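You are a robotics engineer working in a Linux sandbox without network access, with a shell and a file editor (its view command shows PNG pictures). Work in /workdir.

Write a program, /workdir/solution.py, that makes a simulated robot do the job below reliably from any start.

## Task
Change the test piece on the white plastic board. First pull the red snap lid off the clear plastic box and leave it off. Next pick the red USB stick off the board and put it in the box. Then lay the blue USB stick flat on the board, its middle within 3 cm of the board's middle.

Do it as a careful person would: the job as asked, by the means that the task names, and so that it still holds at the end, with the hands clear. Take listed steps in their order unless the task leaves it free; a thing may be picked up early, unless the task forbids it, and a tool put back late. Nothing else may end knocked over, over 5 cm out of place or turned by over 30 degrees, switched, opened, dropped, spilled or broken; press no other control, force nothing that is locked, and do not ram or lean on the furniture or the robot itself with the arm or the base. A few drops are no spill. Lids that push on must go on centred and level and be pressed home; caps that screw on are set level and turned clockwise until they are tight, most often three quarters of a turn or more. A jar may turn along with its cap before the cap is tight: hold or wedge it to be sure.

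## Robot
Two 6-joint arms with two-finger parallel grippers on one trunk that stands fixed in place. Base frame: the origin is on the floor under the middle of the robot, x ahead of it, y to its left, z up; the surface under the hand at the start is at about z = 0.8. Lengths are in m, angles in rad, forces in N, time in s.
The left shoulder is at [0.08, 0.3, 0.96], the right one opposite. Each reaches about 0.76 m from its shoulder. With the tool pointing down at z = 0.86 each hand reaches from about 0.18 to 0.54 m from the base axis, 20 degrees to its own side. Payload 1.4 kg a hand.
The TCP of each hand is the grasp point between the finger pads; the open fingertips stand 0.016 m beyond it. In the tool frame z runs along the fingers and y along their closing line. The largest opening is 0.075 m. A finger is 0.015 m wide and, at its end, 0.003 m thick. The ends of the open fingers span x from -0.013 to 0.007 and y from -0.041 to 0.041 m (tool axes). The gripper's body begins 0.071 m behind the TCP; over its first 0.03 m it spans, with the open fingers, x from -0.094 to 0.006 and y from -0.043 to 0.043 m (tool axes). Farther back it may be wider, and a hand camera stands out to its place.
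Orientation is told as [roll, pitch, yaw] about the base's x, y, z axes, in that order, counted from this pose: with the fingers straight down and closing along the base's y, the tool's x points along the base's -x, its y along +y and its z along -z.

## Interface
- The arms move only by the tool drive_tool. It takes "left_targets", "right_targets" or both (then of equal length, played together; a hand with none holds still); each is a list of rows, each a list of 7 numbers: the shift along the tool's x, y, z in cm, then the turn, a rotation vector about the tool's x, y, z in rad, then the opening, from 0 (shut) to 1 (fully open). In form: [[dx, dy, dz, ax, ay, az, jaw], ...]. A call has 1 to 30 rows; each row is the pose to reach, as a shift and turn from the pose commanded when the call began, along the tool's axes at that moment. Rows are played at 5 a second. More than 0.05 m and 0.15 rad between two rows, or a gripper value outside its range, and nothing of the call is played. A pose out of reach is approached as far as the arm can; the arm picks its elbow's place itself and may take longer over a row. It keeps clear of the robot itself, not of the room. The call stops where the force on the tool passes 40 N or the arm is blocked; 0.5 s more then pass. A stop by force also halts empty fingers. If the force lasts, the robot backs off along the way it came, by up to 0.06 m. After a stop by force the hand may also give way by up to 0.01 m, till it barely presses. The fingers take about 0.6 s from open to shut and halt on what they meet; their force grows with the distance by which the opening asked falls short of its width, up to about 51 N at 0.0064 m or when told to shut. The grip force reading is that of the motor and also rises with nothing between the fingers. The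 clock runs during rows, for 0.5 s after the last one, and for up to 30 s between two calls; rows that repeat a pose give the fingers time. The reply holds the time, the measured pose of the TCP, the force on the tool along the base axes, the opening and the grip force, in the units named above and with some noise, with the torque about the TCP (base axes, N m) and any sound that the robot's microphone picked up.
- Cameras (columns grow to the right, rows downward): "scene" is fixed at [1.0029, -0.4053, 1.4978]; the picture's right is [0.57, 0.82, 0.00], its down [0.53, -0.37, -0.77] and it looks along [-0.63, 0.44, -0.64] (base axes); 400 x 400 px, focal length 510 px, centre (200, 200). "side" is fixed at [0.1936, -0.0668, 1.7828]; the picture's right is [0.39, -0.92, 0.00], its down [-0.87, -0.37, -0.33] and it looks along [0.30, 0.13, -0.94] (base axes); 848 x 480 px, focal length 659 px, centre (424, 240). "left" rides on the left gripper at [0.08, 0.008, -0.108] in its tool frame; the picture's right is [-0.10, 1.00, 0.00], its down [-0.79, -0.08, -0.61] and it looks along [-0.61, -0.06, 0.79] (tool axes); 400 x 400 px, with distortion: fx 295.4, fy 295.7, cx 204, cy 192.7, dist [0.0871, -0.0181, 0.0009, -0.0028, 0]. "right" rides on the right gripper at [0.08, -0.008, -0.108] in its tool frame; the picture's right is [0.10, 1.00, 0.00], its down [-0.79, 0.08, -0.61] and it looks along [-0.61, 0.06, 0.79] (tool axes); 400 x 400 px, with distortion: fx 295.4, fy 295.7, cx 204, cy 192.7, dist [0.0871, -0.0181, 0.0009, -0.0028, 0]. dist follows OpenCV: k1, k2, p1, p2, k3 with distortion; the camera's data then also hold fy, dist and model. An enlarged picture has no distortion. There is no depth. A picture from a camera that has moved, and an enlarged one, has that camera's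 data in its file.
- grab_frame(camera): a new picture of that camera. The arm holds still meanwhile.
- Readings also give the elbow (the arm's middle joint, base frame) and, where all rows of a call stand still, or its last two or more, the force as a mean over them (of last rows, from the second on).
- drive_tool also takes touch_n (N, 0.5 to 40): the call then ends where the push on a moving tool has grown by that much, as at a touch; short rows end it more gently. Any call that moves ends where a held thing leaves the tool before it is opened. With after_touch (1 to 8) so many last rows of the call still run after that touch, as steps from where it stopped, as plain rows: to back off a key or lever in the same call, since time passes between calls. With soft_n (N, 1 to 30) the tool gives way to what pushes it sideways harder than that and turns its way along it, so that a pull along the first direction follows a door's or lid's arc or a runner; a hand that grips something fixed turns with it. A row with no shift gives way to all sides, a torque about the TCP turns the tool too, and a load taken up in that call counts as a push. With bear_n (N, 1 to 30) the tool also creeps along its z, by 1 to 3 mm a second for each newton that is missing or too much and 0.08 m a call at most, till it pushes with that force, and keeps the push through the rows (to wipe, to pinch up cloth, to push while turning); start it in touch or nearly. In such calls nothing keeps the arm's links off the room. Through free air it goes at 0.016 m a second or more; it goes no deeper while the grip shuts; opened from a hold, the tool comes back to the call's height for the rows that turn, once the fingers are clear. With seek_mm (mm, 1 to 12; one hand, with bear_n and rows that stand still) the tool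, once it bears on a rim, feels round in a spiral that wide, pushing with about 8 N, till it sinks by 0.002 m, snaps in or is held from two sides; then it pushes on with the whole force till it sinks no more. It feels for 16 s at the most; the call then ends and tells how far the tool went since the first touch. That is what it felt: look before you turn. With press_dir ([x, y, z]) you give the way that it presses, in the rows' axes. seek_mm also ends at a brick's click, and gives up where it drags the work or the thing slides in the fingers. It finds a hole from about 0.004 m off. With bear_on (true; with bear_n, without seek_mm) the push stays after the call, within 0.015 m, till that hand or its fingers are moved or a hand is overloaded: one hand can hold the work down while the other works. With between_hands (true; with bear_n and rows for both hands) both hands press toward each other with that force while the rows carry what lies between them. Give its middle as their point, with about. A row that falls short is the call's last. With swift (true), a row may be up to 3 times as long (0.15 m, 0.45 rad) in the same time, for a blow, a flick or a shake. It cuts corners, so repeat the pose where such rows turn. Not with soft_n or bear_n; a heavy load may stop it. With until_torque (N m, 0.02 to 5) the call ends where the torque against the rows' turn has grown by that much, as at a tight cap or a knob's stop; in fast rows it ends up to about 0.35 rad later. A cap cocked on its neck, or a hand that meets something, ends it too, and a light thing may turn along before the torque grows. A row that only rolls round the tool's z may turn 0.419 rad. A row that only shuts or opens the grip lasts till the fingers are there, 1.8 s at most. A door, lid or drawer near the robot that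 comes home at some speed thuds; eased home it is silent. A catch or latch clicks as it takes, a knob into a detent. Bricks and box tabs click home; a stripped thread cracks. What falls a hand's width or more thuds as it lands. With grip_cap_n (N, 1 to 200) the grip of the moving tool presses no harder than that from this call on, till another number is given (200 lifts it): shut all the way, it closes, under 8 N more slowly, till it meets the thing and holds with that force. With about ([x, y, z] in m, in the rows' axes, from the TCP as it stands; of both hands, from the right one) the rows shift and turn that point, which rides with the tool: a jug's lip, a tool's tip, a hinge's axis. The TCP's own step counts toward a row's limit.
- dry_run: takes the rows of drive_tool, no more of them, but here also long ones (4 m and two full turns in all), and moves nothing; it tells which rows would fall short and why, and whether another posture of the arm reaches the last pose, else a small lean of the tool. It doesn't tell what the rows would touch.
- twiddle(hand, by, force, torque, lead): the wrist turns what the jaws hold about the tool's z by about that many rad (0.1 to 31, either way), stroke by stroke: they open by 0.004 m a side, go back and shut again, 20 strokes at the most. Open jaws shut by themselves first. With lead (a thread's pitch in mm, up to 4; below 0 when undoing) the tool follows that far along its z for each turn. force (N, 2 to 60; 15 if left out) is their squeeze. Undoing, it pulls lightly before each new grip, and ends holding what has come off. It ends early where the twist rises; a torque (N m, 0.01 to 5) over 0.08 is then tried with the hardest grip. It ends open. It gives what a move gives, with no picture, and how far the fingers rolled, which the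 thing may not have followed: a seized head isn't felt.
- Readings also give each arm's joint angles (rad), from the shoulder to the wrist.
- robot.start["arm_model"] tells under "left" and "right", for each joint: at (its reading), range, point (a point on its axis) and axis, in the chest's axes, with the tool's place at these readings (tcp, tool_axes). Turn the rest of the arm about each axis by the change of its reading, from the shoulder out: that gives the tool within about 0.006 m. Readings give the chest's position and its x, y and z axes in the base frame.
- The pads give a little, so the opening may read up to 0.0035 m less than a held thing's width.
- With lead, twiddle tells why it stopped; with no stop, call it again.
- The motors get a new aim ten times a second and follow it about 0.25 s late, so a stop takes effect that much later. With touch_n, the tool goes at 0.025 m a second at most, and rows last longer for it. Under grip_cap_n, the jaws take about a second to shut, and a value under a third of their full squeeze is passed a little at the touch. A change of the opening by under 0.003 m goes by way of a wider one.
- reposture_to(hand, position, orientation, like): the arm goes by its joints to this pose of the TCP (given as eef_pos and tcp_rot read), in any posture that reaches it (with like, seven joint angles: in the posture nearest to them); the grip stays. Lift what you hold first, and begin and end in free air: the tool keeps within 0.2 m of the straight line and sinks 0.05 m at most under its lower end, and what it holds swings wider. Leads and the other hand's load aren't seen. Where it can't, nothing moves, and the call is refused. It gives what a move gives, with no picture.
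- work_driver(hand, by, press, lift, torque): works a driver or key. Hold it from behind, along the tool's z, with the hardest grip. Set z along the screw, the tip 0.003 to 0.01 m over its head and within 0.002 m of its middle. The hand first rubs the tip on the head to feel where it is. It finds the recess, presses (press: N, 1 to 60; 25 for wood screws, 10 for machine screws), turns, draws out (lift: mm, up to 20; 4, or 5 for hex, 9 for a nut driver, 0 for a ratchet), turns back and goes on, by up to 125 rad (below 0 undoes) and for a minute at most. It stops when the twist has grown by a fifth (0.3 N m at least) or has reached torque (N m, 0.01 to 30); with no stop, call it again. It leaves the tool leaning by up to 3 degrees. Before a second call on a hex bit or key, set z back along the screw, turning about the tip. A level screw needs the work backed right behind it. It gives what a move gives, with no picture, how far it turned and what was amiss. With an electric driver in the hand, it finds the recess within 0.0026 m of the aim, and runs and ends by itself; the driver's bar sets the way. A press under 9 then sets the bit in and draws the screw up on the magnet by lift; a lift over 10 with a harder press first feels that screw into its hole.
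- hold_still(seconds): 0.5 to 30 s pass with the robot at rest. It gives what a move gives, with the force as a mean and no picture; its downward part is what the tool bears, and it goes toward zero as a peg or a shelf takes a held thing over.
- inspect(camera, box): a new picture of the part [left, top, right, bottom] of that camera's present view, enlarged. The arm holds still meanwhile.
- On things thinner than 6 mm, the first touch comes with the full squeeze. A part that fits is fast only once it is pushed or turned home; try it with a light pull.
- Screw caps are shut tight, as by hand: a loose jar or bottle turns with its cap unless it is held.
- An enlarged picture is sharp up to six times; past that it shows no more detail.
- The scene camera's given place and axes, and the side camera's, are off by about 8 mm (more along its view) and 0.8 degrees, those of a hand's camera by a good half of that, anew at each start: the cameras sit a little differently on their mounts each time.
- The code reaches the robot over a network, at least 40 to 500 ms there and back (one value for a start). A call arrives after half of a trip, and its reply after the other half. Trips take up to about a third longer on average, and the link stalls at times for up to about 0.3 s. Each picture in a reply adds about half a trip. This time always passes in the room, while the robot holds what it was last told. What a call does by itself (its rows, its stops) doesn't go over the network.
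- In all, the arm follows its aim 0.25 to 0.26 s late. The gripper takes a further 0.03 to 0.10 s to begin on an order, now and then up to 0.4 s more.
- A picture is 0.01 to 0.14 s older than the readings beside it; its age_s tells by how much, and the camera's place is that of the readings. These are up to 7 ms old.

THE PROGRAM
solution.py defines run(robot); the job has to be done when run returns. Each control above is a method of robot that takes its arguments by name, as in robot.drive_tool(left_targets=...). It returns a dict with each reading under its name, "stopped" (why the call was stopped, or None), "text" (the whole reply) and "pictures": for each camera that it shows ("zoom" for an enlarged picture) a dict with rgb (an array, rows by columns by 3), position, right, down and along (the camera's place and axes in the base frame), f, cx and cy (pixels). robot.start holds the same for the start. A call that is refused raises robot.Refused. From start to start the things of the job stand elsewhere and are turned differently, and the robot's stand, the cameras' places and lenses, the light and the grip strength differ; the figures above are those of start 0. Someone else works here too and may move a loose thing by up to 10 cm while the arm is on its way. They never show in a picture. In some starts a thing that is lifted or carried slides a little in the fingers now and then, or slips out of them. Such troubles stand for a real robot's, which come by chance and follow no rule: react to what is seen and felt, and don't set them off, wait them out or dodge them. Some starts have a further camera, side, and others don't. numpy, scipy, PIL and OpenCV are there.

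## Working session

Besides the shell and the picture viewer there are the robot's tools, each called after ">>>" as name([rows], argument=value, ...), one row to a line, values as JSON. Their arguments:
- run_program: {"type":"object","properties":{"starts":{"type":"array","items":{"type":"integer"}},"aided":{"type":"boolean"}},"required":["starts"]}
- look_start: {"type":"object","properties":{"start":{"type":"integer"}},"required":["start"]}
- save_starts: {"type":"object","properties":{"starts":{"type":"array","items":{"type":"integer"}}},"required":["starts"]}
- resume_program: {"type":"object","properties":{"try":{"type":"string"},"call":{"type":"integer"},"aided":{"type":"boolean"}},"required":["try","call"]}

Start 0 reads:
time: 0.0
left_eef_pos: [0.3971, 0.2976, 0.8934]
left_tcp_rot: [-0.007, 0.0, -0.007]
left_contact_force: [1.0, -0.1, 0.1]
left_moment: [0.0, 0.01, -0.01]
left_finger_gap: 0.0751
left_gripper_force: 0.1
left_joint angles: [0.003, 0.457, 0.0, 1.606, 1.077, 1.564, -0.003]
left_elbow: [0.1969, 0.2989, 1.197]
right_eef_pos: [0.4002, -0.2995, 0.8872]
right_tcp_rot: [-0.005, -0.004, 0.007]
right_contact_force: [0.1, 0.7, -0.3]
right_moment: [0.0, 0.03, -0.01]
right_finger_gap: 0.0751
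right_gripper_force: 0.1
right_joint angles: [0.005, 0.473, 0.0, 1.609, 1.058, 1.576, -0.002]
right_elbow: [0.2, -0.2991, 1.1951]
chest position: [0.0001, -0.0001, 0.9601]
chest axes: [[1.0, 0.0, 0.0], [0.0, 1.0, 0.0], [0.0, 0.0, 1.0]]
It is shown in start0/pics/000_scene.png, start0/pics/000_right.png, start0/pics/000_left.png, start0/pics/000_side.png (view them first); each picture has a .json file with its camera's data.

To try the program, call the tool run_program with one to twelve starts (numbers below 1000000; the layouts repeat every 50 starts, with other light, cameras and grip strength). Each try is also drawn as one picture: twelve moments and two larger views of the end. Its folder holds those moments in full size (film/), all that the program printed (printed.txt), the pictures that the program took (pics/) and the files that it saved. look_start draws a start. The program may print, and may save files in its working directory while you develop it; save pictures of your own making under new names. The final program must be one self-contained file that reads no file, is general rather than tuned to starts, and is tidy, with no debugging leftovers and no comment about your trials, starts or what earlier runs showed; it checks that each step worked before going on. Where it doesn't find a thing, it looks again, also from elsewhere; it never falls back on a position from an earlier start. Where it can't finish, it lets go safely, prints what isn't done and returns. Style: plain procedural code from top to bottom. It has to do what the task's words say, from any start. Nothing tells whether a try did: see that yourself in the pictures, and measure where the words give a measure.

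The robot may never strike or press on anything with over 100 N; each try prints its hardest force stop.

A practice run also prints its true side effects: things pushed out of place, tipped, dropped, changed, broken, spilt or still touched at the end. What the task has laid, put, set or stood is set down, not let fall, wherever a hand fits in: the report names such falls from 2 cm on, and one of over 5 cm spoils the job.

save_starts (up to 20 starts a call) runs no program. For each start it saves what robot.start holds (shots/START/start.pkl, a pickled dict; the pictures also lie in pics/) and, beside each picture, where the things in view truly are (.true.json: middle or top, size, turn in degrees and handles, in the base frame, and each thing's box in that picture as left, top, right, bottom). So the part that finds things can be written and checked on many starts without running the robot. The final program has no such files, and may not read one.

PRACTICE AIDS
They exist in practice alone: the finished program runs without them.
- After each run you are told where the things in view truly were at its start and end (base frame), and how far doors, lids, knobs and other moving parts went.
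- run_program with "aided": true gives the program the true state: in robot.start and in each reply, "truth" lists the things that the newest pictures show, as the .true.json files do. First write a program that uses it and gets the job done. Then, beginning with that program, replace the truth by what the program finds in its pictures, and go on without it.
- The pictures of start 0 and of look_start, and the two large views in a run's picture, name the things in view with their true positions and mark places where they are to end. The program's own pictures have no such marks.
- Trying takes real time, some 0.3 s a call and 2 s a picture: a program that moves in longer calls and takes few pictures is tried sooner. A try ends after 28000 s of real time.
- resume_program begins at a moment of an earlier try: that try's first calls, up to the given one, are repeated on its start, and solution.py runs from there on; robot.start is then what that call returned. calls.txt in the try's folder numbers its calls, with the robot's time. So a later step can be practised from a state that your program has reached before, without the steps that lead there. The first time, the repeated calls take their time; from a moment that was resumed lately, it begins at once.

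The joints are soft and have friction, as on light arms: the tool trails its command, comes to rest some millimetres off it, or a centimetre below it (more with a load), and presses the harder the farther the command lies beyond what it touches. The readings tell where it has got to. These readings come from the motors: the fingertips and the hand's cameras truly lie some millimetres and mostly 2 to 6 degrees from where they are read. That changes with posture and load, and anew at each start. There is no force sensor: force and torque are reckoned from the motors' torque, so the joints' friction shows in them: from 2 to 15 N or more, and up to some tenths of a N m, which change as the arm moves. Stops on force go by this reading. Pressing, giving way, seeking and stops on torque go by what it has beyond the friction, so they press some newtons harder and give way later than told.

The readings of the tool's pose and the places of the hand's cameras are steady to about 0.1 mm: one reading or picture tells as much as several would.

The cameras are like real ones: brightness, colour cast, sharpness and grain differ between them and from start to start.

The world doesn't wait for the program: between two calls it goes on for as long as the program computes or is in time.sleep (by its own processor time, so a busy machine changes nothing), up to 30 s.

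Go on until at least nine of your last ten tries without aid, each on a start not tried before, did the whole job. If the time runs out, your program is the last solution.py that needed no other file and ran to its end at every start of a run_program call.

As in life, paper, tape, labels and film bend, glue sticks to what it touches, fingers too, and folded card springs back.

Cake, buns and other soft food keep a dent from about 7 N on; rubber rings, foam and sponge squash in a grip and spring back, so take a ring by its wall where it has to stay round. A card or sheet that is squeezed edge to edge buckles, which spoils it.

```bash
cd /workdir; ls -laR . | head -50; nproc; free -g; python3 -c "import numpy, scipy, cv2, PIL; print(numpy.__version__, scipy.__version__, cv2.__version__, PIL.__version__)"; for f in start0/pics/*.json; do echo $f; cat $f; echo; done
```

```text
.:
total 16
drwxr-xr-x  4 agent agent 4096 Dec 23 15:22 .
drwxr-xr-x 22 root  root  4096 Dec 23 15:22 ..
drwxr-xr-x  2 agent agent 4096 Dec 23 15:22 pics
drwxr-xr-x  3 agent agent 4096 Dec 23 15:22 start0

./pics:
total 8
drwxr-xr-x 2 agent agent 4096 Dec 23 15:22 .
drwxr-xr-x 4 agent agent 4096 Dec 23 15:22 ..

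./start0:
total 12
drwxr-xr-x 3 agent agent 4096 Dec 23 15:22 .
drwxr-xr-x 4 agent agent 4096 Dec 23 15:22 ..
drwxr-xr-x 2 agent agent 4096 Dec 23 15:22 pics

./start0/pics:
total 1260
drwxr-xr-x 2 agent agent   4096 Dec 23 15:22 .
drwxr-xr-x 3 agent agent   4096 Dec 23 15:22 ..
-rw-r--r-- 1 agent agent    276 Jan  1  1970 000_left.json
-rw-r--r-- 1 agent agent 173378 Jan  1  1970 000_left.png
-rw-r--r-- 1 agent agent    277 Jan  1  1970 000_right.json
-rw-r--r-- 1 agent agent 210358 Jan  1  1970 000_right.png
-rw-r--r-- 1 agent agent    197 Jan  1  1970 000_scene.json
-rw-r--r-- 1 agent agent 231988 Jan  1  1970 000_scene.png
-rw-r--r-- 1 agent agent    197 Jan  1  1970 000_side.json
-rw-r--r-- 1 agent agent 642934 Jan  1  1970 000_side.png
2
               total        used        free      shared  buff/cache   available
Mem:               3           0           3           0           0           3
Swap:              0           0           0
2.3.5 1.16.1 4.12.0 12.3.0
start0/pics/000_left.json
{"position": [0.3164, 0.3081, 1.0009], "right": [0.1046, 0.9945, -0.0068], "down": [0.786, -0.0785, 0.6131], "along": [0.6092, -0.0695, -0.79], "f": 295.4, "cx": 204.0, "cy": 192.7, "fy": 295.7, "dist": [0.0871, -0.0181, 0.0009, -0.0028, 0], "model": "radial", "age_s": 0.085}
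start0/pics/000_right.json
{"position": [0.32, -0.3073, 0.9947], "right": [-0.1049, 0.9945, -0.0064], "down": [0.7844, 0.0867, 0.6141], "along": [0.6112, 0.0594, -0.7892], "f": 295.4, "cx": 204.0, "cy": 192.7, "fy": 295.7, "dist": [0.0871, -0.0181, 0.0009, -0.0028, 0], "model": "radial", "age_s": 0.093}
start0/pics/000_scene.json
{"position": [1.0029, -0.4053, 1.4978], "right": [0.572, 0.8202, 0.0], "down": [0.5269, -0.3675, -0.7664], "along": [-0.6286, 0.4384, -0.6424], "f": 510.5, "cx": 200.0, "cy": 200.0, "age_s": 0.107}
start0/pics/000_side.json
{"position": [0.1936, -0.0668, 1.7828], "right": [0.391, -0.9204, 0.0], "down": [-0.8686, -0.369, -0.3308], "along": [0.3045, 0.1294, -0.9437], "f": 659.4, "cx": 424.0, "cy": 240.0, "age_s": 0.104}
```

View /workdir/start0/pics/000_scene.png

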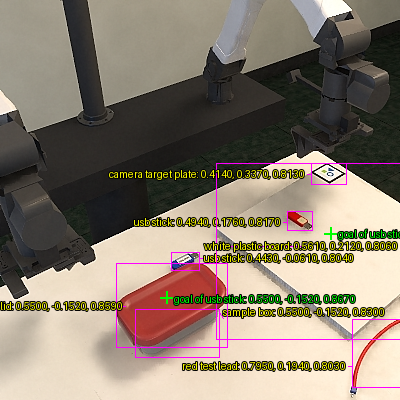

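View /workdir/start0/pics/000_side.png

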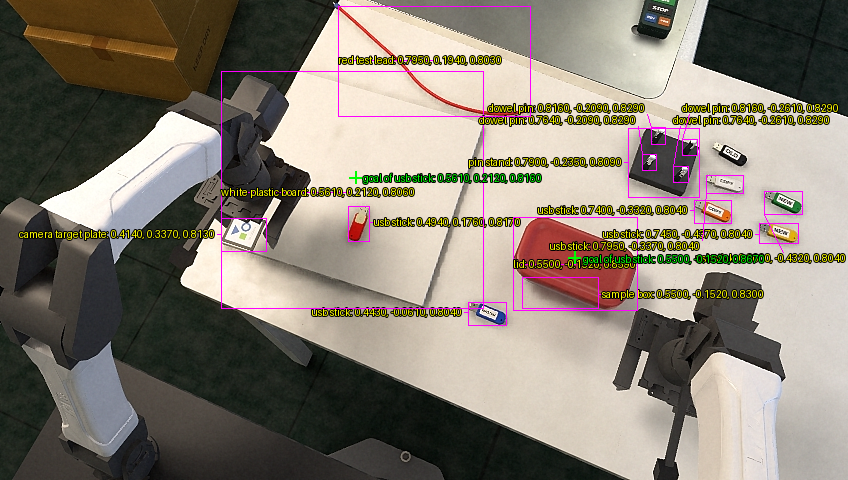

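View /workdir/start0/pics/000_left.png

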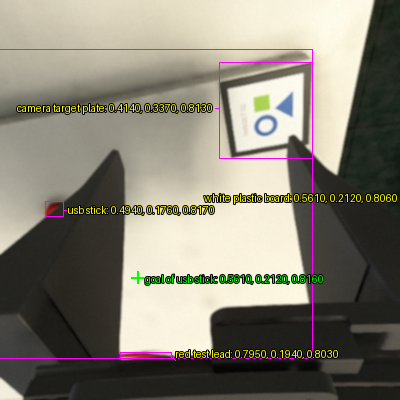

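View /workdir/start0/pics/000_right.png

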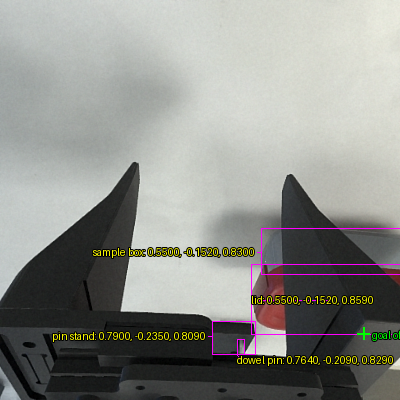

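>>> save_starts(starts=[0,1,2,3,4,5,6,7,8,9,10,11,12,13,14,15,16,17,18,19])

```text
shots/0: start.pkl, pics/000_scene.true.json, pics/000_right.true.json, pics/000_left.true.json, pics/000_side.true.json
shots/1: start.pkl, pics/000_scene.true.json, pics/000_right.true.json, pics/000_left.true.json, pics/000_side.true.json
shots/2: start.pkl, pics/000_scene.true.json, pics/000_right.true.json, pics/000_left.true.json, pics/000_side.true.json
shots/3: start.pkl, pics/000_scene.true.json, pics/000_right.true.json, pics/000_left.true.json, pics/000_side.true.json
shots/4: start.pkl, pics/000_scene.true.json, pics/000_right.true.json, pics/000_left.true.json, pics/000_side.true.json
shots/5: start.pkl, pics/000_scene.true.json, pics/000_right.true.json, pics/000_left.true.json, pics/000_side.true.json
shots/6: start.pkl, pics/000_scene.true.json, pics/000_right.true.json, pics/000_left.true.json, pics/000_side.true.json
shots/7: start.pkl, pics/000_scene.true.json, pics/000_right.true.json, pics/000_left.true.json, pics/000_side.true.json
shots/8: start.pkl, pics/000_scene.true.json, pics/000_right.true.json, pics/000_left.true.json, pics/000_side.true.json
shots/9: start.pkl, pics/000_scene.true.json, pics/000_right.true.json, pics/000_left.true.json, pics/000_side.true.json
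shots/10: start.pkl, pics/000_scene.true.json, pics/000_right.true.json, pics/000_left.true.json, pics/000_side.true.json
shots/11: start.pkl, pics/000_scene.true.json, pics/000_right.true.json, pics/000_left.true.json, pics/000_side.true.json
shots/12: start.pkl, pics/000_scene.true.json, pics/000_right.true.json, pics/000_left.true.json, pics/000_side.true.json
shots/13: start.pkl, pics/000_scene.true.json, pics/000_right.true.json, pics/000_left.true.json, pics/000_side.true.json
shots/14: start.pkl, pics/000_scene.true.json, pics/000_right.true.json, pics/000_left.true.json, pics/000_side.true.json
shots/15: start.pkl, pics/000_scene.true.json, pics/000_right.true.json, pics/000_left.true.json, pics/000_side.true.json
shots/16: start.pkl, pics/000_scene.true.json, pics/000_right.true.json, pics/000_left.true.json, pics/000_side.true.json
shots/17: start.pkl, pics/000_scene.true.json, pics/000_right.true.json, pics/000_left.true.json, pics/000_side.true.json
shots/18: start.pkl, pics/000_scene.true.json, pics/000_right.true.json, pics/000_left.true.json, pics/000_side.true.json
shots/19: start.pkl, pics/000_scene.true.json, pics/000_right.true.json, pics/000_left.true.json, pics/000_side.true.json
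```

```bash
cd /workdir; ls -R shots | head -40; cat shots/0/pics/*scene*.true.json
```

```text
shots:
0
1
10
11
12
13
14
15
16
17
18
19
2
3
4
5
6
7
8
9

shots/0:
pics
start.pkl

shots/0/pics:
000_left.json
000_left.png
000_left.true.json
000_right.json
000_right.png
000_right.true.json
000_scene.json
000_scene.png
000_scene.true.json
000_side.json
000_side.png
000_side.true.json

{"time_s": 0.0, "things": [{"name": "sample box", "centre": [0.55, -0.152, 0.83], "size": [0.162, 0.09, 0.061], "yaw": -90.0, "tilt": 0, "foot_top_z": [0.8, 0.861], "box": [135, 309, 219, 357]}, {"name": "usb stick", "centre": [0.494, 0.176, 0.817], "size": [0.057, 0.02, 0.009], "yaw": -175.0, "tilt": 0, "foot_top_z": [0.813, 0.821], "box": [287, 211, 312, 230]}, {"name": "usb stick", "centre": [0.443, -0.061, 0.804], "size": [0.057, 0.02, 0.009], "yaw": -90.0, "tilt": 0, "foot_top_z": [0.8, 0.809], "box": [171, 252, 199, 270]}, {"name": "white plastic board", "centre": [0.561, 0.212, 0.806], "size": [0.328, 0.331, 0.013], "yaw": -175.0, "tilt": 0, "foot_top_z": [0.8, 0.813], "box": [216, 163, 400, 339]}, {"name": "camera target plate", "centre": [0.414, 0.337, 0.813], "size": [0.054, 0.054, 0.002], "yaw": -176.0, "tilt": 0, "foot_top_z": [0.813, 0.814], "box": [311, 163, 346, 184]}, {"name": "lid", "centre": [0.55, -0.152, 0.859], "size": [0.17, 0.098, 0.017], "yaw": -90.0, "tilt": 0, "foot_top_z": [0.851, 0.868], "box": [116, 263, 227, 347]}, {"name": "usb stick", "centre": [0.74, -0.332, 0.804], "size": [0.057, 0.02, 0.009], "yaw": -94.0, "tilt": 0, "foot_top_z": [0.8, 0.809]}, {"name": "dowel pin", "centre": [0.764, -0.261, 0.829], "size": [0.01, 0.01, 0.05], "yaw": -90.0, "tilt": 0, "foot_top_z": [0.804, 0.854]}, {"name": "dowel pin", "centre": [0.764, -0.209, 0.829], "size": [0.01, 0.01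, 0.05], "yaw": -90.0, "tilt": 0, "foot_top_z": [0.804, 0.854]}, {"name": "usb stick", "centre": [0.745, -0.437, 0.804], "size": [0.057, 0.02, 0.009], "yaw": -87.0, "tilt": 0, "foot_top_z": [0.8, 0.809]}, {"name": "pin stand", "centre": [0.79, -0.235, 0.809], "size": [0.09, 0.09, 0.018], "yaw": -90.0, "tilt": 0, "foot_top_z": [0.8, 0.818]}, {"name": "usb stick", "centre": [0.795, -0.337, 0.804], "size": [0.057, 0.02, 0.009], "yaw": -85.0, "tilt": 0, "foot_top_z": [0.8, 0.809]}, {"name": "red test lead", "centre": [0.795, 0.194, 0.803], "corners": [[0.863, 0.389, 0.803], [0.863, 0.389, 0.803], [0.791, 0.011, 0.803], [0.8, 0.0, 0.803]], "top_z": 0.803, "box": [352, 319, 400, 387]}, {"name": "dowel pin", "centre": [0.816, -0.261, 0.829], "size": [0.01, 0.01, 0.05], "yaw": -90.0, "tilt": 0, "foot_top_z": [0.804, 0.854]}, {"name": "usb stick", "centre": [0.8, -0.432, 0.804], "size": [0.057, 0.02, 0.009], "yaw": -96.0, "tilt": 0, "foot_top_z": [0.8, 0.809]}, {"name": "dowel pin", "centre": [0.816, -0.209, 0.829], "size": [0.01, 0.01, 0.05], "yaw": -90.0, "tilt": 0, "foot_top_z": [0.804, 0.854]}]}
```

>>> save_starts(starts=[20,21,22,23,24,25,26,27,28,29,30,31,32,33,34,35,36,37,38,39])

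```text
shots/20: start.pkl, pics/000_scene.true.json, pics/000_right.true.json, pics/000_left.true.json, pics/000_side.true.json
shots/21: start.pkl, pics/000_scene.true.json, pics/000_right.true.json, pics/000_left.true.json, pics/000_side.true.json
shots/22: start.pkl, pics/000_scene.true.json, pics/000_right.true.json, pics/000_left.true.json, pics/000_side.true.json
shots/23: start.pkl, pics/000_scene.true.json, pics/000_right.true.json, pics/000_left.true.json, pics/000_side.true.json
shots/24: start.pkl, pics/000_scene.true.json, pics/000_right.true.json, pics/000_left.true.json, pics/000_side.true.json
shots/25: start.pkl, pics/000_scene.true.json, pics/000_right.true.json, pics/000_left.true.json, pics/000_side.true.json
shots/26: start.pkl, pics/000_scene.true.json, pics/000_right.true.json, pics/000_left.true.json, pics/000_side.true.json
shots/27: start.pkl, pics/000_scene.true.json, pics/000_right.true.json, pics/000_left.true.json, pics/000_side.true.json
shots/28: start.pkl, pics/000_scene.true.json, pics/000_right.true.json, pics/000_left.true.json, pics/000_side.true.json
shots/29: start.pkl, pics/000_scene.true.json, pics/000_right.true.json, pics/000_left.true.json, pics/000_side.true.json
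shots/30: start.pkl, pics/000_scene.true.json, pics/000_right.true.json, pics/000_left.true.json, pics/000_side.true.json
shots/31: start.pkl, pics/000_scene.true.json, pics/000_right.true.json, pics/000_left.true.json, pics/000_side.true.json
shots/32: start.pkl, pics/000_scene.true.json, pics/000_right.true.json, pics/000_left.true.json, pics/000_side.true.json
shots/33: start.pkl, pics/000_scene.true.json, pics/000_right.true.json, pics/000_left.true.json, pics/000_side.true.json
shots/34: start.pkl, pics/000_scene.true.json, pics/000_right.true.json, pics/000_left.true.json, pics/000_side.true.json
shots/35: start.pkl, pics/000_scene.true.json, pics/000_right.true.json, pics/000_left.true.json, pics/000_side.true.json
shots/36: start.pkl, pics/000_scene.true.json, pics/000_right.true.json, pics/000_left.true.json, pics/000_side.true.json
shots/37: start.pkl, pics/000_scene.true.json, pics/000_right.true.json, pics/000_left.true.json, pics/000_side.true.json
shots/38: start.pkl, pics/000_scene.true.json, pics/000_right.true.json, pics/000_left.true.json, pics/000_side.true.json
shots/39: start.pkl, pics/000_scene.true.json, pics/000_right.true.json, pics/000_left.true.json, pics/000_side.true.json
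```

```bash
cd /workdir; cat > show.py <<'E'
import pickle, json, sys, glob, numpy as np
s=pickle.load(open('shots/0/start.pkl','rb'))
for k,v in s.items():
    if k=='pictures':
        for c,p in v.items(): print(c,{a:(b if a!='rgb' else b.shape) for a,b in p.items()})
    else: print(k,repr(v))
for i in range(20):
    T={}
    for f in sorted(glob.glob(f'shots/{i}/pics/*.true.json')):
        for t in json.load(open(f))['things']:
            T[(t['name'],tuple(t['centre']))]=t
    s=pickle.load(open(f'shots/{i}/start.pkl','rb'))
    print(i, list(s['pictures']), s['left_eef_pos'], s['right_eef_pos'], s['pictures']['scene']['position'], s['pictures'].get('side',{}).get('position'))
    for t in T.values():
        if t['name'] in('dowel pin',): continue
        print('   ',t['name'],t['centre'],t.get('size'),t.get('yaw'))
E
python3 show.py
```

```text
stopped None
text 'time: 0.0\nleft_eef_pos: [0.3971, 0.2976, 0.8934]\nleft_tcp_rot: [-0.007, 0.0, -0.007]\nleft_contact_force: [1.0, -0.1, 0.1]\nleft_moment: [0.0, 0.01, -0.01]\nleft_finger_gap: 0.0751\nleft_gripper_force: 0.1\nleft_joint angles: [0.003, 0.457, 0.0, 1.606, 1.077, 1.564, -0.003]\nleft_elbow: [0.1969, 0.2989, 1.197]\nright_eef_pos: [0.4002, -0.2995, 0.8872]\nright_tcp_rot: [-0.005, -0.004, 0.007]\nright_contact_force: [0.1, 0.7, -0.3]\nright_moment: [0.0, 0.03, -0.01]\nright_finger_gap: 0.0751\nright_gripper_force: 0.1\nright_joint angles: [0.005, 0.473, 0.0, 1.609, 1.058, 1.576, -0.002]\nright_elbow: [0.2, -0.2991, 1.1951]\nchest position: [0.0001, -0.0001, 0.9601]\nchest axes: [[1.0, 0.0, 0.0], [0.0, 1.0, 0.0], [0.0, 0.0, 1.0]]'
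time 0.0
left_eef_pos [0.3971, 0.2976, 0.8934]
left_tcp_rot [-0.007, 0.0, -0.007]
left_contact_force [1.0, -0.1, 0.1]
left_moment [0.0, 0.01, -0.01]
left_finger_gap 0.0751
left_gripper_force 0.1
left_joint angles [0.003, 0.457, 0.0, 1.606, 1.077, 1.564, -0.003]
left_elbow [0.1969, 0.2989, 1.197]
right_eef_pos [0.4002, -0.2995, 0.8872]
right_tcp_rot [-0.005, -0.004, 0.007]
right_contact_force [0.1, 0.7, -0.3]
right_moment [0.0, 0.03, -0.01]
right_finger_gap 0.0751
right_gripper_force 0.1
right_joint angles [0.005, 0.473, 0.0, 1.609, 1.058, 1.576, -0.002]
right_elbow [0.2, -0.2991, 1.1951]
chest position [0.0001, -0.0001, 0.9601]
chest axes [[1.0, 0.0, 0.0], [0.0, 1.0, 0.0], [0.0, 0.0, 1.0]]
scene {'position': array([ 1.0029, -0.4053,  1.4978]), 'right': array([0.572 , 0.8202, 0.    ]), 'down': array([ 0.5269, -0.3675, -0.7664]), 'along': array([-0.6286,  0.4384, -0.6424]), 'f': 510.5, 'cx': 200.0, 'cy': 200.0, 'age_s': 0.107, 'rgb': (400, 400, 3)}
right {'position': array([ 0.32  , -0.3073,  0.9947]), 'right': array([-0.1049,  0.9945, -0.0064]), 'down': array([0.7844, 0.0867, 0.6141]), 'along': array([ 0.6112,  0.0594, -0.7892]), 'f': 295.4, 'cx': 204.0, 'cy': 192.7, 'fy': 295.7, 'dist': array([ 0.0871, -0.0181,  0.0009, -0.0028,  0.    ]), 'model': 'radial', 'age_s': 0.093, 'rgb': (400, 400, 3)}
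left {'position': array([0.3164, 0.3081, 1.0009]), 'right': array([ 0.1046,  0.9945, -0.0068]), 'down': array([ 0.786 , -0.0785,  0.6131]), 'along': array([ 0.6092, -0.0695, -0.79  ]), 'f': 295.4, 'cx': 204.0, 'cy': 192.7, 'fy': 295.7, 'dist': array([ 0.0871, -0.0181,  0.0009, -0.0028,  0.    ]), 'model': 'radial', 'age_s': 0.085, 'rgb': (400, 400, 3)}
side {'position': array([ 0.1936, -0.0668,  1.7828]), 'right': array([ 0.391 , -0.9204,  0.    ]), 'down': array([-0.8686, -0.369 , -0.3308]), 'along': array([ 0.3045,  0.1294, -0.9437]), 'f': 659.4, 'cx': 424.0, 'cy': 240.0, 'age_s': 0.104, 'rgb': (480, 848, 3)}
arm_model {'left': {'at': [0.00419, 0.4578, 0.0, 1.60605, 1.07687, 1.56382, -0.00367], 'range': [[-2.58309, 3.01942], [-1.53589, 2.05949], [0.0, 0.0], [0.03491, 3.05433], [-1.53589, 1.53589], [0.03491, 3.10669], [-2.05949, 2.05949]], 'point': [[0.06, 0.3, -0.0409], [0.08, 0.2999, 0.0], [0.08, 0.2999, 0.0], [0.1967, 0.2994, 0.2368], [0.4409, 0.2984, 0.1737], [0.4805, 0.2983, 0.0997], [0.441, 0.2982, 0.0644]], 'axis': [[0.0, 0.0, -1.0], [0.0041, 1.0, 0.0], [0.0, 0.0, 0.0], [0.0041, 1.0, 0.0], [0.0041, 1.0, 0.0], [1.0, -0.0041, 0.0008], [-0.0007, 0.007, 1.0]], 'slides': [False, False, False, False, False, False, False], 'tcp': [0.3971, 0.2976, -0.0666], 'tool_axes': [[-1.0, 0.0078, -0.0008], [0.0078, 0.9999, -0.0069], [0.0007, -0.007, -1.0]]}, 'right': {'at': [0.00454, 0.47281, 0.0, 1.60867, 1.0568, 1.57656, -0.00262], 'range': [[-2.58309, 3.01942], [-1.53589, 2.05949], [0.0, 0.0], [0.03491, 3.05433], [-1.53589, 1.53589], [0.03491, 3.10669], [-2.05949, 2.05949]], 'point': [[0.06, -0.3, -0.0409], [0.08, -0.2999, 0.0], [0.08, -0.2999, 0.0], [0.2002, -0.2993, 0.235], [0.4433, -0.2982, 0.1676], [0.483, -0.2981, 0.0937], [0.4436, -0.2985, 0.0583]], 'axis': [[0.0, 0.0, 1.0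], [-0.0045, 1.0, 0.0], [0.0, 0.0, 0.0], [-0.0045, 1.0, 0.0], [-0.0045, 1.0, 0.0], [-1.0, -0.0045, -0.0032], [0.0033, -0.0058, -1.0]], 'slides': [False, False, False, False, False, False, False], 'tcp': [0.4001, -0.2995, -0.0728], 'tool_axes': [[-1.0, -0.0071, -0.0032], [-0.0071, 1.0, -0.0059], [0.0033, -0.0058, -1.0]]}}
0 ['scene', 'right', 'left', 'side'] [0.3971, 0.2976, 0.8934] [0.4002, -0.2995, 0.8872] [ 1.0029 -0.4053  1.4978] [ 0.1936 -0.0668  1.7828]
    sample box [0.55, -0.152, 0.83] [0.162, 0.09, 0.061] -90.0
    usb stick [0.494, 0.176, 0.817] [0.057, 0.02, 0.009] -175.0
    usb stick [0.443, -0.061, 0.804] [0.057, 0.02, 0.009] -90.0
    white plastic board [0.561, 0.212, 0.806] [0.328, 0.331, 0.013] -175.0
    camera target plate [0.414, 0.337, 0.813] [0.054, 0.054, 0.002] -176.0
    lid [0.55, -0.152, 0.859] [0.17, 0.098, 0.017] -90.0
    usb stick [0.74, -0.332, 0.804] [0.057, 0.02, 0.009] -94.0
    usb stick [0.745, -0.437, 0.804] [0.057, 0.02, 0.009] -87.0
    pin stand [0.79, -0.235, 0.809] [0.09, 0.09, 0.018] -90.0
    usb stick [0.795, -0.337, 0.804] [0.057, 0.02, 0.009] -85.0
    red test lead [0.795, 0.194, 0.803] None None
    usb stick [0.8, -0.432, 0.804] [0.057, 0.02, 0.009] -96.0
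1 ['scene', 'right', 'left', 'side'] [0.3978, 0.3029, 0.8852] [0.397, -0.3025, 0.8846] [1.0875 0.1378 1.4357] [ 0.2777 -0.0861  1.8279]
    sample box [0.49, -0.17, 0.83] [0.162, 0.09, 0.061] -90.0
    usb stick [0.376, 0.198, 0.817] [0.057, 0.02, 0.009] 178.0
    usb stick [0.283, -0.218, 0.804] [0.057, 0.02, 0.009] -90.0
    white plastic board [0.447, 0.226, 0.806] [0.328, 0.331, 0.013] 178.0
    camera target plate [0.316, 0.368, 0.813] [0.054, 0.054, 0.002] 177.0
    lid [0.49, -0.17, 0.859] [0.17, 0.098, 0.017] -90.0
    usb stick [0.68, -0.35, 0.804] [0.057, 0.02, 0.009] -94.0
    red test lead [0.695, 0.244, 0.803] None None
    pin stand [0.69, -0.185, 0.809] [0.09, 0.09, 0.018] -90.0
    usb stick [0.685, -0.455, 0.804] [0.057, 0.02, 0.009] -87.0
    usb stick [0.735, -0.355, 0.804] [0.057, 0.02, 0.009] -85.0
    usb stick [0.74, -0.45, 0.804] [0.057, 0.02, 0.009] -96.0
2 ['scene', 'right', 'left', 'side'] [0.3965, 0.303, 0.8868] [0.3983, -0.2997, 0.8857] [1.02   0.2964 1.5176] [0.1214 0.0232 1.8058]
    sample box [0.406, -0.17, 0.83] [0.162, 0.09, 0.061] -90.0
    usb stick [0.509, 0.165, 0.817] [0.057, 0.02, 0.009] -16.0
    usb stick [0.221, -0.205, 0.804] [0.057, 0.02, 0.009] -90.0
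    white plastic board [0.433, 0.156, 0.806] [0.328, 0.331, 0.013] -16.0
    lid [0.406, -0.17, 0.859] [0.17, 0.098, 0.017] -90.0
    usb stick [0.596, -0.35, 0.804] [0.057, 0.02, 0.009] -94.0
    usb stick [0.651, -0.355, 0.804] [0.057, 0.02, 0.009] -85.0
    usb stick [0.656, -0.45, 0.804] [0.057, 0.02, 0.009] -96.0
    red test lead [0.695, 0.244, 0.803] None None
    camera target plate [0.525, -0.014, 0.813] [0.054, 0.054, 0.002] -17.0
    usb stick [0.706, -0.35, 0.804] [0.057, 0.02, 0.009] -102.0
    pin stand [0.69, -0.185, 0.809] [0.09, 0.09, 0.018] -90.0
3 ['scene', 'right', 'left', 'side'] [0.3972, 0.3026, 0.8846] [0.3997, -0.3, 0.8846] [0.8642 0.2697 1.6483] [0.2913 0.0135 1.8391]
    sample box [0.468, -0.17, 0.83] [0.162, 0.09, 0.061] -90.0
    usb stick [0.385, 0.232, 0.817] [0.057, 0.02, 0.009] 101.0
    usb stick [0.358, -0.241, 0.804] [0.057, 0.02, 0.009] -90.0
    white plastic board [0.428, 0.169, 0.806] [0.328, 0.331, 0.013] 101.0
    lid [0.468, -0.17, 0.859] [0.17, 0.098, 0.017] -90.0
    camera target plate [0.536, 0.329, 0.813] [0.054, 0.054, 0.002] 100.0
    usb stick [0.658, -0.35, 0.804] [0.057, 0.02, 0.009] -94.0
    usb stick [0.663, -0.455, 0.804] [0.057, 0.02, 0.009] -87.0
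    usb stick [0.713, -0.355, 0.804] [0.057, 0.02, 0.009] -85.0
    red test lead [0.745, 0.244, 0.803] None None
    usb stick [0.718, -0.45, 0.804] [0.057, 0.02, 0.009] -96.0
    pin stand [0.74, -0.185, 0.809] [0.09, 0.09, 0.018] -90.0
    usb stick [0.768, -0.35, 0.804] [0.057, 0.02, 0.009] -102.0
4 ['scene', 'right', 'left', 'side'] [0.3969, 0.3031, 0.8855] [0.306, -0.3023, 0.8845] [0.9785 0.0558 1.4796] [ 0.3674 -0.1572  1.8025]
    sample box [0.45, -0.23, 0.83] [0.162, 0.09, 0.061] -90.0
    usb stick [0.42, 0.115, 0.817] [0.057, 0.02, 0.009] 3.0
    usb stick [0.327, -0.177, 0.804] [0.057, 0.02, 0.009] -90.0
    white plastic board [0.352, 0.081, 0.806] [0.328, 0.331, 0.013] 3.0
    lid [0.45, -0.23, 0.859] [0.17, 0.098, 0.017] -90.0
    red test lead [0.695, 0.244, 0.803] None None
    camera target plate [0.495, -0.049, 0.813] [0.054, 0.054, 0.002] 2.0
    crimp pin [0.704, 0.044, 0.803] [0.016, 0.008, 0.006] -59.0
    pin stand [0.69, -0.185, 0.809] [0.09, 0.09, 0.018] -90.0
5 ['scene', 'right', 'left', 'side'] [0.3966, 0.2997, 0.8846] [0.3975, -0.3027, 0.8839] [ 0.8033 -0.1528  1.673 ] [ 0.0814 -0.0388  1.8027]
    sample box [0.5, -0.105, 0.83] [0.162, 0.09, 0.061] -90.0
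    usb stick [0.339, 0.202, 0.817] [0.057, 0.02, 0.009] 178.0
    usb stick [0.384, -0.138, 0.804] [0.057, 0.02, 0.009] -90.0
    white plastic board [0.41, 0.23, 0.806] [0.328, 0.331, 0.013] 178.0
    camera target plate [0.278, 0.372, 0.813] [0.054, 0.054, 0.002] 177.0
    lid [0.5, -0.105, 0.859] [0.17, 0.098, 0.017] -90.0
    usb stick [0.69, -0.285, 0.804] [0.057, 0.02, 0.009] -94.0
    usb stick [0.745, -0.29, 0.804] [0.057, 0.02, 0.009] -85.0
    red test lead [0.745, 0.244, 0.803] None None
    pin stand [0.74, -0.185, 0.809] [0.09, 0.09, 0.018] -90.0
    usb stick [0.75, -0.385, 0.804] [0.057, 0.02, 0.009] -96.0
    usb stick [0.8, -0.285, 0.804] [0.057, 0.02, 0.009] -102.0
6 ['scene', 'right', 'left', 'side'] [0.3984, 0.2998, 0.8877] [0.3983, -0.2999, 0.8859] [-0.4639 -0.9785  1.9029] [0.0705 0.0154 1.8005]
    sample box [0.422, -0.17, 0.83] [0.162, 0.09, 0.061] -90.0
    usb stick [0.405, 0.102, 0.817] [0.057, 0.02, 0.009] -150.0
    usb stick [0.354, -0.229, 0.804] [0.057, 0.02, 0.009] -90.0
    white plastic board [0.451, 0.163, 0.806] [0.328, 0.331, 0.013] -150.0
    lid [0.422, -0.17, 0.859] [0.17, 0.098, 0.017] -90.0
    camera target plate [0.265, 0.215, 0.813] [0.054, 0.054, 0.002] -151.0
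    usb stick [0.612, -0.35, 0.804] [0.057, 0.02, 0.009] -94.0
    usb stick [0.617, -0.455, 0.804] [0.057, 0.02, 0.009] -87.0
    usb stick [0.667, -0.355, 0.804] [0.057, 0.02, 0.009] -85.0
    usb stick [0.672, -0.45, 0.804] [0.057, 0.02, 0.009] -96.0
    usb stick [0.722, -0.35, 0.804] [0.057, 0.02, 0.009] -102.0
    red test lead [0.745, 0.244, 0.803] None None
    pin stand [0.74, -0.185, 0.809] [0.09, 0.09, 0.018] -90.0
7 ['scene', 'right', 'left', 'side'] [0.3936, 0.2976, 0.8906] [0.3982, -0.2996, 0.8845] [ 0.7773 -0.3995  1.5881] [ 0.2784 -0.0855  1.7957]
    sample box [0.489, -0.17, 0.83] [0.162, 0.09, 0.061] -90.0
    usb stick [0.418, 0.203, 0.817] [0.057, 0.02, 0.009] 88.0
    usb stick [0.35, -0.116, 0.804] [0.057, 0.02, 0.009] -90.0
    white plastic board [0.446, 0.132, 0.806] [0.328, 0.331, 0.013] 88.0
    lid [0.489, -0.17, 0.859] [0.17, 0.098, 0.017] -90.0
    camera target plate [0.587, 0.264, 0.813] [0.054, 0.054, 0.002] 88.0
    usb stick [0.679, -0.35, 0.804] [0.057, 0.02, 0.009] -94.0
    usb stick [0.684, -0.455, 0.804] [0.057, 0.02, 0.009] -87.0
    usb stick [0.734, -0.355, 0.804] [0.057, 0.02, 0.009] -85.0
    usb stick [0.739, -0.45, 0.804] [0.057, 0.02, 0.009] -96.0
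    usb stick [0.789, -0.35, 0.804] [0.057, 0.02, 0.009] -102.0
    red test lead [0.795, 0.244, 0.803] None None
    pin stand [0.79, -0.185, 0.809] [0.09, 0.09, 0.018] -90.0
8 ['scene', 'right', 'left', 'side'] [0.3979, 0.2991, 0.8858] [0.3969, -0.2997, 0.8842] [ 0.4542 -0.4505  1.7398] [0.8322 0.163  1.8472]
    sample box [0.55, -0.069, 0.83] [0.162, 0.09, 0.061] -90.0
    usb stick [0.492, 0.191, 0.817] [0.057, 0.02, 0.009] -118.0
    usb stick [0.32, -0.008, 0.804] [0.057, 0.02, 0.009] -90.0
    white plastic board [0.498, 0.267, 0.806] [0.328, 0.331, 0.013] -118.0
    camera target plate [0.313, 0.211, 0.813] [0.054, 0.054, 0.002] -119.0
    lid [0.55, -0.069, 0.859] [0.17, 0.098, 0.017] -90.0
    usb stick [0.74, -0.249, 0.804] [0.057, 0.02, 0.009] -94.0
    usb stick [0.745, -0.354, 0.804] [0.057, 0.02, 0.009] -87.0
    red test lead [0.795, 0.294, 0.803] None None
    usb stick [0.795, -0.254, 0.804] [0.057, 0.02, 0.009] -85.0
    usb stick [0.8, -0.349, 0.804] [0.057, 0.02, 0.009] -96.0
    pin stand [0.79, -0.135, 0.809] [0.09, 0.09, 0.018] -90.0
9 ['scene', 'right', 'left', 'side'] [0.3972, 0.2996, 0.8866] [0.3945, -0.2971, 0.8854] [0.6245 0.5598 1.5684] [ 0.3548 -0.0855  1.8073]
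    sample box [0.459, -0.22, 0.83] [0.162, 0.09, 0.061] -90.0
    usb stick [0.554, 0.145, 0.817] [0.057, 0.02, 0.009] 10.0
    usb stick [0.37, -0.271, 0.804] [0.057, 0.02, 0.009] -90.0
    white plastic board [0.491, 0.103, 0.806] [0.328, 0.331, 0.013] 10.0
    lid [0.459, -0.22, 0.859] [0.17, 0.098, 0.017] -90.0
    usb stick [0.649, -0.4, 0.804] [0.057, 0.02, 0.009] -94.0
    usb stick [0.704, -0.405, 0.804] [0.057, 0.02, 0.009] -85.0
    usb stick [0.654, -0.505, 0.804] [0.057, 0.02, 0.009] -87.0
    pin stand [0.74, -0.235, 0.809] [0.09, 0.09, 0.018] -90.0
    red test lead [0.745, 0.194, 0.803] None None
    usb stick [0.709, -0.5, 0.804] [0.057, 0.02, 0.009] -96.0
    usb stick [0.759, -0.4, 0.804] [0.057, 0.02, 0.009] -102.0
10 ['scene', 'right', 'left', 'side'] [0.3969, 0.2998, 0.8871] [0.398, -0.2995, 0.8855] [0.8716 0.3388 1.6012] [ 0.2505 -0.162   1.8051]
    sample box [0.416, -0.22, 0.83] [0.162, 0.09, 0.061] -90.0
    usb stick [0.455, 0.094, 0.817] [0.057, 0.02, 0.009] -85.0
    usb stick [0.326, -0.256, 0.804] [0.057, 0.02, 0.009] -90.0
    white plastic board [0.418, 0.161, 0.806] [0.328, 0.331, 0.013] -85.0
    lid [0.416, -0.22, 0.859] [0.17, 0.098, 0.017] -90.0
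    usb stick [0.606, -0.4, 0.804] [0.057, 0.02, 0.009] -94.0
    usb stick [0.661, -0.405, 0.804] [0.057, 0.02, 0.009] -85.0
    usb stick [0.611, -0.505, 0.804] [0.057, 0.02, 0.009] -87.0
    camera target plate [0.294, 0.013, 0.813] [0.054, 0.054, 0.002] -85.0
    usb stick [0.716, -0.4, 0.804] [0.057, 0.02, 0.009] -102.0
    usb stick [0.666, -0.5, 0.804] [0.057, 0.02, 0.009] -96.0
    pin stand [0.74, -0.235, 0.809] [0.09, 0.09, 0.018] -90.0
    red test lead [0.745, 0.194, 0.803] None None
11 ['scene', 'right', 'left', 'side'] [0.3994, 0.3004, 0.8847] [0.3973, -0.3011, 0.8843] [ 0.9264 -0.4086  1.6087] [ 0.1667 -0.0734  1.836 ]
    sample box [0.5, -0.114, 0.83] [0.162, 0.09, 0.061] -90.0
    usb stick [0.568, 0.259, 0.817] [0.057, 0.02, 0.009] -20.0
    usb stick [0.402, -0.095, 0.804] [0.057, 0.02, 0.009] -90.0
    white plastic board [0.492, 0.254, 0.806] [0.328, 0.331, 0.013] -20.0
    lid [0.5, -0.114, 0.859] [0.17, 0.098, 0.017] -90.0
    camera target plate [0.574, 0.079, 0.813] [0.054, 0.054, 0.002] -20.0
    usb stick [0.69, -0.294, 0.804] [0.057, 0.02, 0.009] -94.0
    usb stick [0.695, -0.399, 0.804] [0.057, 0.02, 0.009] -87.0
    usb stick [0.745, -0.299, 0.804] [0.057, 0.02, 0.009] -85.0
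    red test lead [0.745, 0.244, 0.803] None None
    pin stand [0.74, -0.185, 0.809] [0.09, 0.09, 0.018] -90.0
    usb stick [0.75, -0.394, 0.804] [0.057, 0.02, 0.009] -96.0
12 ['scene', 'right', 'left', 'side'] [0.3976, 0.3032, 0.8851] [0.3976, -0.2993, 0.8844] [0.7812 0.5184 1.5097] [0.2402 0.0894 1.7773]
    sample box [0.592, -0.17, 0.83] [0.162, 0.09, 0.061] -90.0
    usb stick [0.454, 0.199, 0.817] [0.057, 0.02, 0.009] 91.0
    usb stick [0.409, -0.256, 0.804] [0.057, 0.02, 0.009] -90.0
    white plastic board [0.486, 0.13, 0.806] [0.328, 0.331, 0.013] 91.0
    lid [0.592, -0.17, 0.859] [0.17, 0.098, 0.017] -90.0
    camera target plate [0.62, 0.269, 0.813] [0.054, 0.054, 0.002] 91.0
    usb stick [0.782, -0.35, 0.804] [0.057, 0.02, 0.009] -94.0
    red test lead [0.795, 0.244, 0.803] None None
    pin stand [0.79, -0.185, 0.809] [0.09, 0.09, 0.018] -90.0
    usb stick [0.787, -0.455, 0.804] [0.057, 0.02, 0.009] -87.0
13 ['scene', 'right', 'left', 'side'] [0.3975, 0.3029, 0.8866] [0.3979, -0.2997, 0.8857] [ 1.0495 -0.154   1.4853] [2.2260e-01 1.3000e-03 1.8283e+00]
    sample box [0.392, -0.17, 0.83] [0.162, 0.09, 0.061] -90.0
    usb stick [0.491, 0.151, 0.817] [0.057, 0.02, 0.009] -15.0
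    usb stick [0.285, -0.253, 0.804] [0.057, 0.02, 0.009] -90.0
    white plastic board [0.416, 0.14, 0.806] [0.328, 0.331, 0.013] -15.0
    lid [0.392, -0.17, 0.859] [0.17, 0.098, 0.017] -90.0
    usb stick [0.582, -0.35, 0.804] [0.057, 0.02, 0.009] -94.0
    usb stick [0.637, -0.355, 0.804] [0.057, 0.02, 0.009] -85.0
    usb stick [0.587, -0.455, 0.804] [0.057, 0.02, 0.009] -87.0
    usb stick [0.642, -0.45, 0.804] [0.057, 0.02, 0.009] -96.0
    camera target plate [0.511, -0.028, 0.813] [0.054, 0.054, 0.002] -16.0
    usb stick [0.692, -0.35, 0.804] [0.057, 0.02, 0.009] -102.0
    red test lead [0.695, 0.244, 0.803] None None
    pin stand [0.69, -0.185, 0.809] [0.09, 0.09, 0.018] -90.0
14 ['scene', 'right', 'left', 'side'] [0.3936, 0.3032, 0.8903] [0.3965, -0.3027, 0.8845] [0.9079 0.0433 1.6555] [ 0.1247 -0.0781  1.778 ]
    sample box [0.55, -0.117, 0.83] [0.162, 0.09, 0.061] -90.0
    usb stick [0.403, 0.169, 0.817] [0.057, 0.02, 0.009] 178.0
    usb stick [0.353, -0.119, 0.804] [0.057, 0.02, 0.009] -90.0
    white plastic board [0.474, 0.197, 0.806] [0.328, 0.331, 0.013] 178.0
    camera target plate [0.342, 0.339, 0.813] [0.054, 0.054, 0.002] 177.0
    lid [0.55, -0.117, 0.859] [0.17, 0.098, 0.017] -90.0
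    usb stick [0.74, -0.297, 0.804] [0.057, 0.02, 0.009] -94.0
    usb stick [0.745, -0.402, 0.804] [0.057, 0.02, 0.009] -87.0
    usb stick [0.795, -0.302, 0.804] [0.057, 0.02, 0.009] -85.0
    red test lead [0.795, 0.244, 0.803] None None
    pin stand [0.79, -0.185, 0.809] [0.09, 0.09, 0.018] -90.0
    usb stick [0.8, -0.397, 0.804] [0.057, 0.02, 0.009] -96.0
15 ['scene', 'right', 'left', 'side'] [0.3971, 0.2994, 0.8849] [0.3967, -0.2999, 0.8843] [ 1.0174 -0.5071  1.9399] [0.3844 0.354  2.1189]
    sample box [0.5, -0.266, 0.83] [0.162, 0.09, 0.061] -90.0
    usb stick [0.52, 0.03, 0.817] [0.057, 0.02, 0.009] -84.0
    usb stick [0.356, -0.357, 0.804] [0.057, 0.02, 0.009] -90.0
    white plastic board [0.482, 0.096, 0.806] [0.328, 0.331, 0.013] -84.0
    lid [0.5, -0.266, 0.859] [0.17, 0.098, 0.017] -90.0
    camera target plate [0.36, -0.054, 0.813] [0.054, 0.054, 0.002] -84.0
    usb stick [0.69, -0.446, 0.804] [0.057, 0.02, 0.009] -94.0
    pin stand [0.74, -0.235, 0.809] [0.09, 0.09, 0.018] -90.0
    red test lead [0.745, 0.194, 0.803] None None
    usb stick [0.745, -0.451, 0.804] [0.057, 0.02, 0.009] -85.0
    usb stick [0.695, -0.551, 0.804] [0.057, 0.02, 0.009] -87.0
    usb stick [0.8, -0.446, 0.804] [0.057, 0.02, 0.009] -102.0
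16 ['scene', 'right', 'left', 'side'] [0.3929, 0.3006, 0.8914] [0.3974, -0.2999, 0.8844] [0.7833 0.5496 1.5864] [ 0.2797 -0.1173  1.807 ]
    sample box [0.518, -0.17, 0.83] [0.162, 0.09, 0.061] -90.0
    usb stick [0.468, 0.105, 0.817] [0.057, 0.02, 0.009] -164.0
    usb stick [0.436, -0.19, 0.804] [0.057, 0.02, 0.009] -90.0
    white plastic board [0.527, 0.153, 0.806] [0.328, 0.331, 0.013] -164.0
    camera target plate [0.359, 0.249, 0.813] [0.054, 0.054, 0.002] -165.0
    lid [0.518, -0.17, 0.859] [0.17, 0.098, 0.017] -90.0
    usb stick [0.708, -0.35, 0.804] [0.057, 0.02, 0.009] -94.0
    usb stick [0.713, -0.455, 0.804] [0.057, 0.02, 0.009] -87.0
    usb stick [0.763, -0.355, 0.804] [0.057, 0.02, 0.009] -85.0
    usb stick [0.768, -0.45, 0.804] [0.057, 0.02, 0.009] -96.0
    pin stand [0.79, -0.185, 0.809] [0.09, 0.09, 0.018] -90.0
    red test lead [0.795, 0.244, 0.803] None None
    usb stick [0.818, -0.35, 0.804] [0.057, 0.02, 0.009] -102.0
17 ['scene', 'right', 'left', 'side'] [0.3973, 0.2978, 0.8854] [0.3983, -0.2999, 0.8846] [0.9814 0.0917 1.7277] [ 0.3206 -0.2337  1.8437]
    sample box [0.448, -0.12, 0.83] [0.162, 0.09, 0.061] -90.0
    usb stick [0.53, 0.251, 0.817] [0.057, 0.02, 0.009] -25.0
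    usb stick [0.31, -0.163, 0.804] [0.057, 0.02, 0.009] -90.0
    white plastic board [0.454, 0.253, 0.806] [0.328, 0.331, 0.013] -25.0
    lid [0.448, -0.12, 0.859] [0.17, 0.098, 0.017] -90.0
    usb stick [0.638, -0.3, 0.804] [0.057, 0.02, 0.009] -94.0
    camera target plate [0.519, 0.071, 0.813] [0.054, 0.054, 0.002] -26.0
    usb stick [0.693, -0.305, 0.804] [0.057, 0.02, 0.009] -85.0
    red test lead [0.745, 0.294, 0.803] None None
    usb stick [0.748, -0.3, 0.804] [0.057, 0.02, 0.009] -102.0
    pin stand [0.74, -0.135, 0.809] [0.09, 0.09, 0.018] -90.0
    crimp pin [0.754, 0.094, 0.803] [0.016, 0.008, 0.006] -59.0
18 ['scene', 'right', 'left', 'side'] [0.3978, 0.3031, 0.8849] [0.3934, -0.3023, 0.8843] [0.6821 0.4908 1.5997] [ 0.6271 -0.0844  1.807 ]
    sample box [0.5, -0.273, 0.83] [0.162, 0.09, 0.061] -90.0
    usb stick [0.472, 0.006, 0.817] [0.057, 0.02, 0.009] -60.0
    usb stick [0.333, -0.317, 0.804] [0.057, 0.02, 0.009] -90.0
    white plastic board [0.411, 0.051, 0.806] [0.328, 0.331, 0.013] -59.0
    lid [0.5, -0.273, 0.859] [0.17, 0.098, 0.017] -90.0
    camera target plate [0.361, -0.136, 0.813] [0.054, 0.054, 0.002] -60.0
    usb stick [0.69, -0.453, 0.804] [0.057, 0.02, 0.009] -94.0
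    pin stand [0.74, -0.235, 0.809] [0.09, 0.09, 0.018] -90.0
    red test lead [0.745, 0.194, 0.803] None None
19 ['scene', 'right', 'left', 'side'] [0.3978, 0.3026, 0.8859] [0.3982, -0.3026, 0.8845] [ 1.0575 -0.4233  1.9485] [0.1874 0.0193 1.8004]
    sample box [0.55, -0.205, 0.83] [0.162, 0.09, 0.061] -90.0
    usb stick [0.54, 0.076, 0.817] [0.057, 0.02, 0.009] -75.0
    usb stick [0.449, -0.151, 0.804] [0.057, 0.02, 0.009] -90.0
    white plastic board [0.493, 0.136, 0.806] [0.328, 0.331, 0.013] -75.0
    lid [0.55, -0.205, 0.859] [0.17, 0.098, 0.017] -90.0
    camera target plate [0.395, -0.031, 0.813] [0.054, 0.054, 0.002] -76.0
    usb stick [0.74, -0.385, 0.804] [0.057, 0.02, 0.009] -94.0
    usb stick [0.745, -0.49, 0.804] [0.057, 0.02, 0.009] -87.0
    red test lead [0.795, 0.244, 0.803] None None
    usb stick [0.795, -0.39, 0.804] [0.057, 0.02, 0.009] -85.0
    pin stand [0.79, -0.185, 0.809] [0.09, 0.09, 0.018] -90.0
    usb stick [0.8, -0.485, 0.804] [0.057, 0.02, 0.009] -96.0
```

>>> save_starts(starts=[40,41,42,43,44,45,46,47,48,49,50,51,52,53,54,55,56,57,58,59])

```text
shots/40: start.pkl, pics/000_scene.true.json, pics/000_right.true.json, pics/000_left.true.json, pics/000_side.true.json
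shots/41: start.pkl, pics/000_scene.true.json, pics/000_right.true.json, pics/000_left.true.json, pics/000_side.true.json
shots/42: start.pkl, pics/000_scene.true.json, pics/000_right.true.json, pics/000_left.true.json, pics/000_side.true.json
shots/43: start.pkl, pics/000_scene.true.json, pics/000_right.true.json, pics/000_left.true.json, pics/000_side.true.json
shots/44: start.pkl, pics/000_scene.true.json, pics/000_right.true.json, pics/000_left.true.json, pics/000_side.true.json
shots/45: start.pkl, pics/000_scene.true.json, pics/000_right.true.json, pics/000_left.true.json, pics/000_side.true.json
shots/46: start.pkl, pics/000_scene.true.json, pics/000_right.true.json, pics/000_left.true.json, pics/000_side.true.json
shots/47: start.pkl, pics/000_scene.true.json, pics/000_right.true.json, pics/000_left.true.json, pics/000_side.true.json
shots/48: start.pkl, pics/000_scene.true.json, pics/000_right.true.json, pics/000_left.true.json, pics/000_side.true.json
shots/49: start.pkl, pics/000_scene.true.json, pics/000_right.true.json, pics/000_left.true.json, pics/000_side.true.json
shots/50: start.pkl, pics/000_scene.true.json, pics/000_right.true.json, pics/000_left.true.json, pics/000_side.true.json
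shots/51: start.pkl, pics/000_scene.true.json, pics/000_right.true.json, pics/000_left.true.json, pics/000_side.true.json
shots/52: start.pkl, pics/000_scene.true.json, pics/000_right.true.json, pics/000_left.true.json, pics/000_side.true.json
shots/53: start.pkl, pics/000_scene.true.json, pics/000_right.true.json, pics/000_left.true.json, pics/000_side.true.json
shots/54: start.pkl, pics/000_scene.true.json, pics/000_right.true.json, pics/000_left.true.json, pics/000_side.true.json
shots/55: start.pkl, pics/000_scene.true.json, pics/000_right.true.json, pics/000_left.true.json, pics/000_side.true.json
shots/56: start.pkl, pics/000_scene.true.json, pics/000_right.true.json, pics/000_left.true.json, pics/000_side.true.json
shots/57: start.pkl, pics/000_scene.true.json, pics/000_right.true.json, pics/000_left.true.json, pics/000_side.true.json
shots/58: start.pkl, pics/000_scene.true.json, pics/000_right.true.json, pics/000_left.true.json, pics/000_side.true.json
shots/59: start.pkl, pics/000_scene.true.json, pics/000_right.true.json, pics/000_left.true.json, pics/000_side.true.json
```

```bash
cd /workdir; mkdir -p v; cat > mont.py <<'E'
import pickle, sys, numpy as np, cv2
cam=sys.argv[1]; a=int(sys.argv[2]); b=int(sys.argv[3]); cols=int(sys.argv[4]); sc=float(sys.argv[5])
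ims=[]
for i in range(a,b):
    s=pickle.load(open(f'shots/{i}/start.pkl','rb'))
    if cam not in s['pictures']: continue
    im=s['pictures'][cam]['rgb'][:,:,::-1].copy()
    im=cv2.resize(im,None,fx=sc,fy=sc,interpolation=cv2.INTER_AREA)
    cv2.putText(im,str(i),(5,20),0,0.7,(0,255,255),2)
    ims.append(im)
while len(ims)%cols: ims.append(ims[0]*0)
cv2.imwrite(sys.argv[6],np.vstack([np.hstack(ims[i:i+cols]) for i in range(0,len(ims),cols)]))
E
python3 mont.py scene 0 20 5 1 v/scene0.png; python3 mont.py scene 20 40 5 1 v/scene1.png;  python3 mont.py side 0 12 3 0.8 v/side0.png
```

```text
(no output)
```

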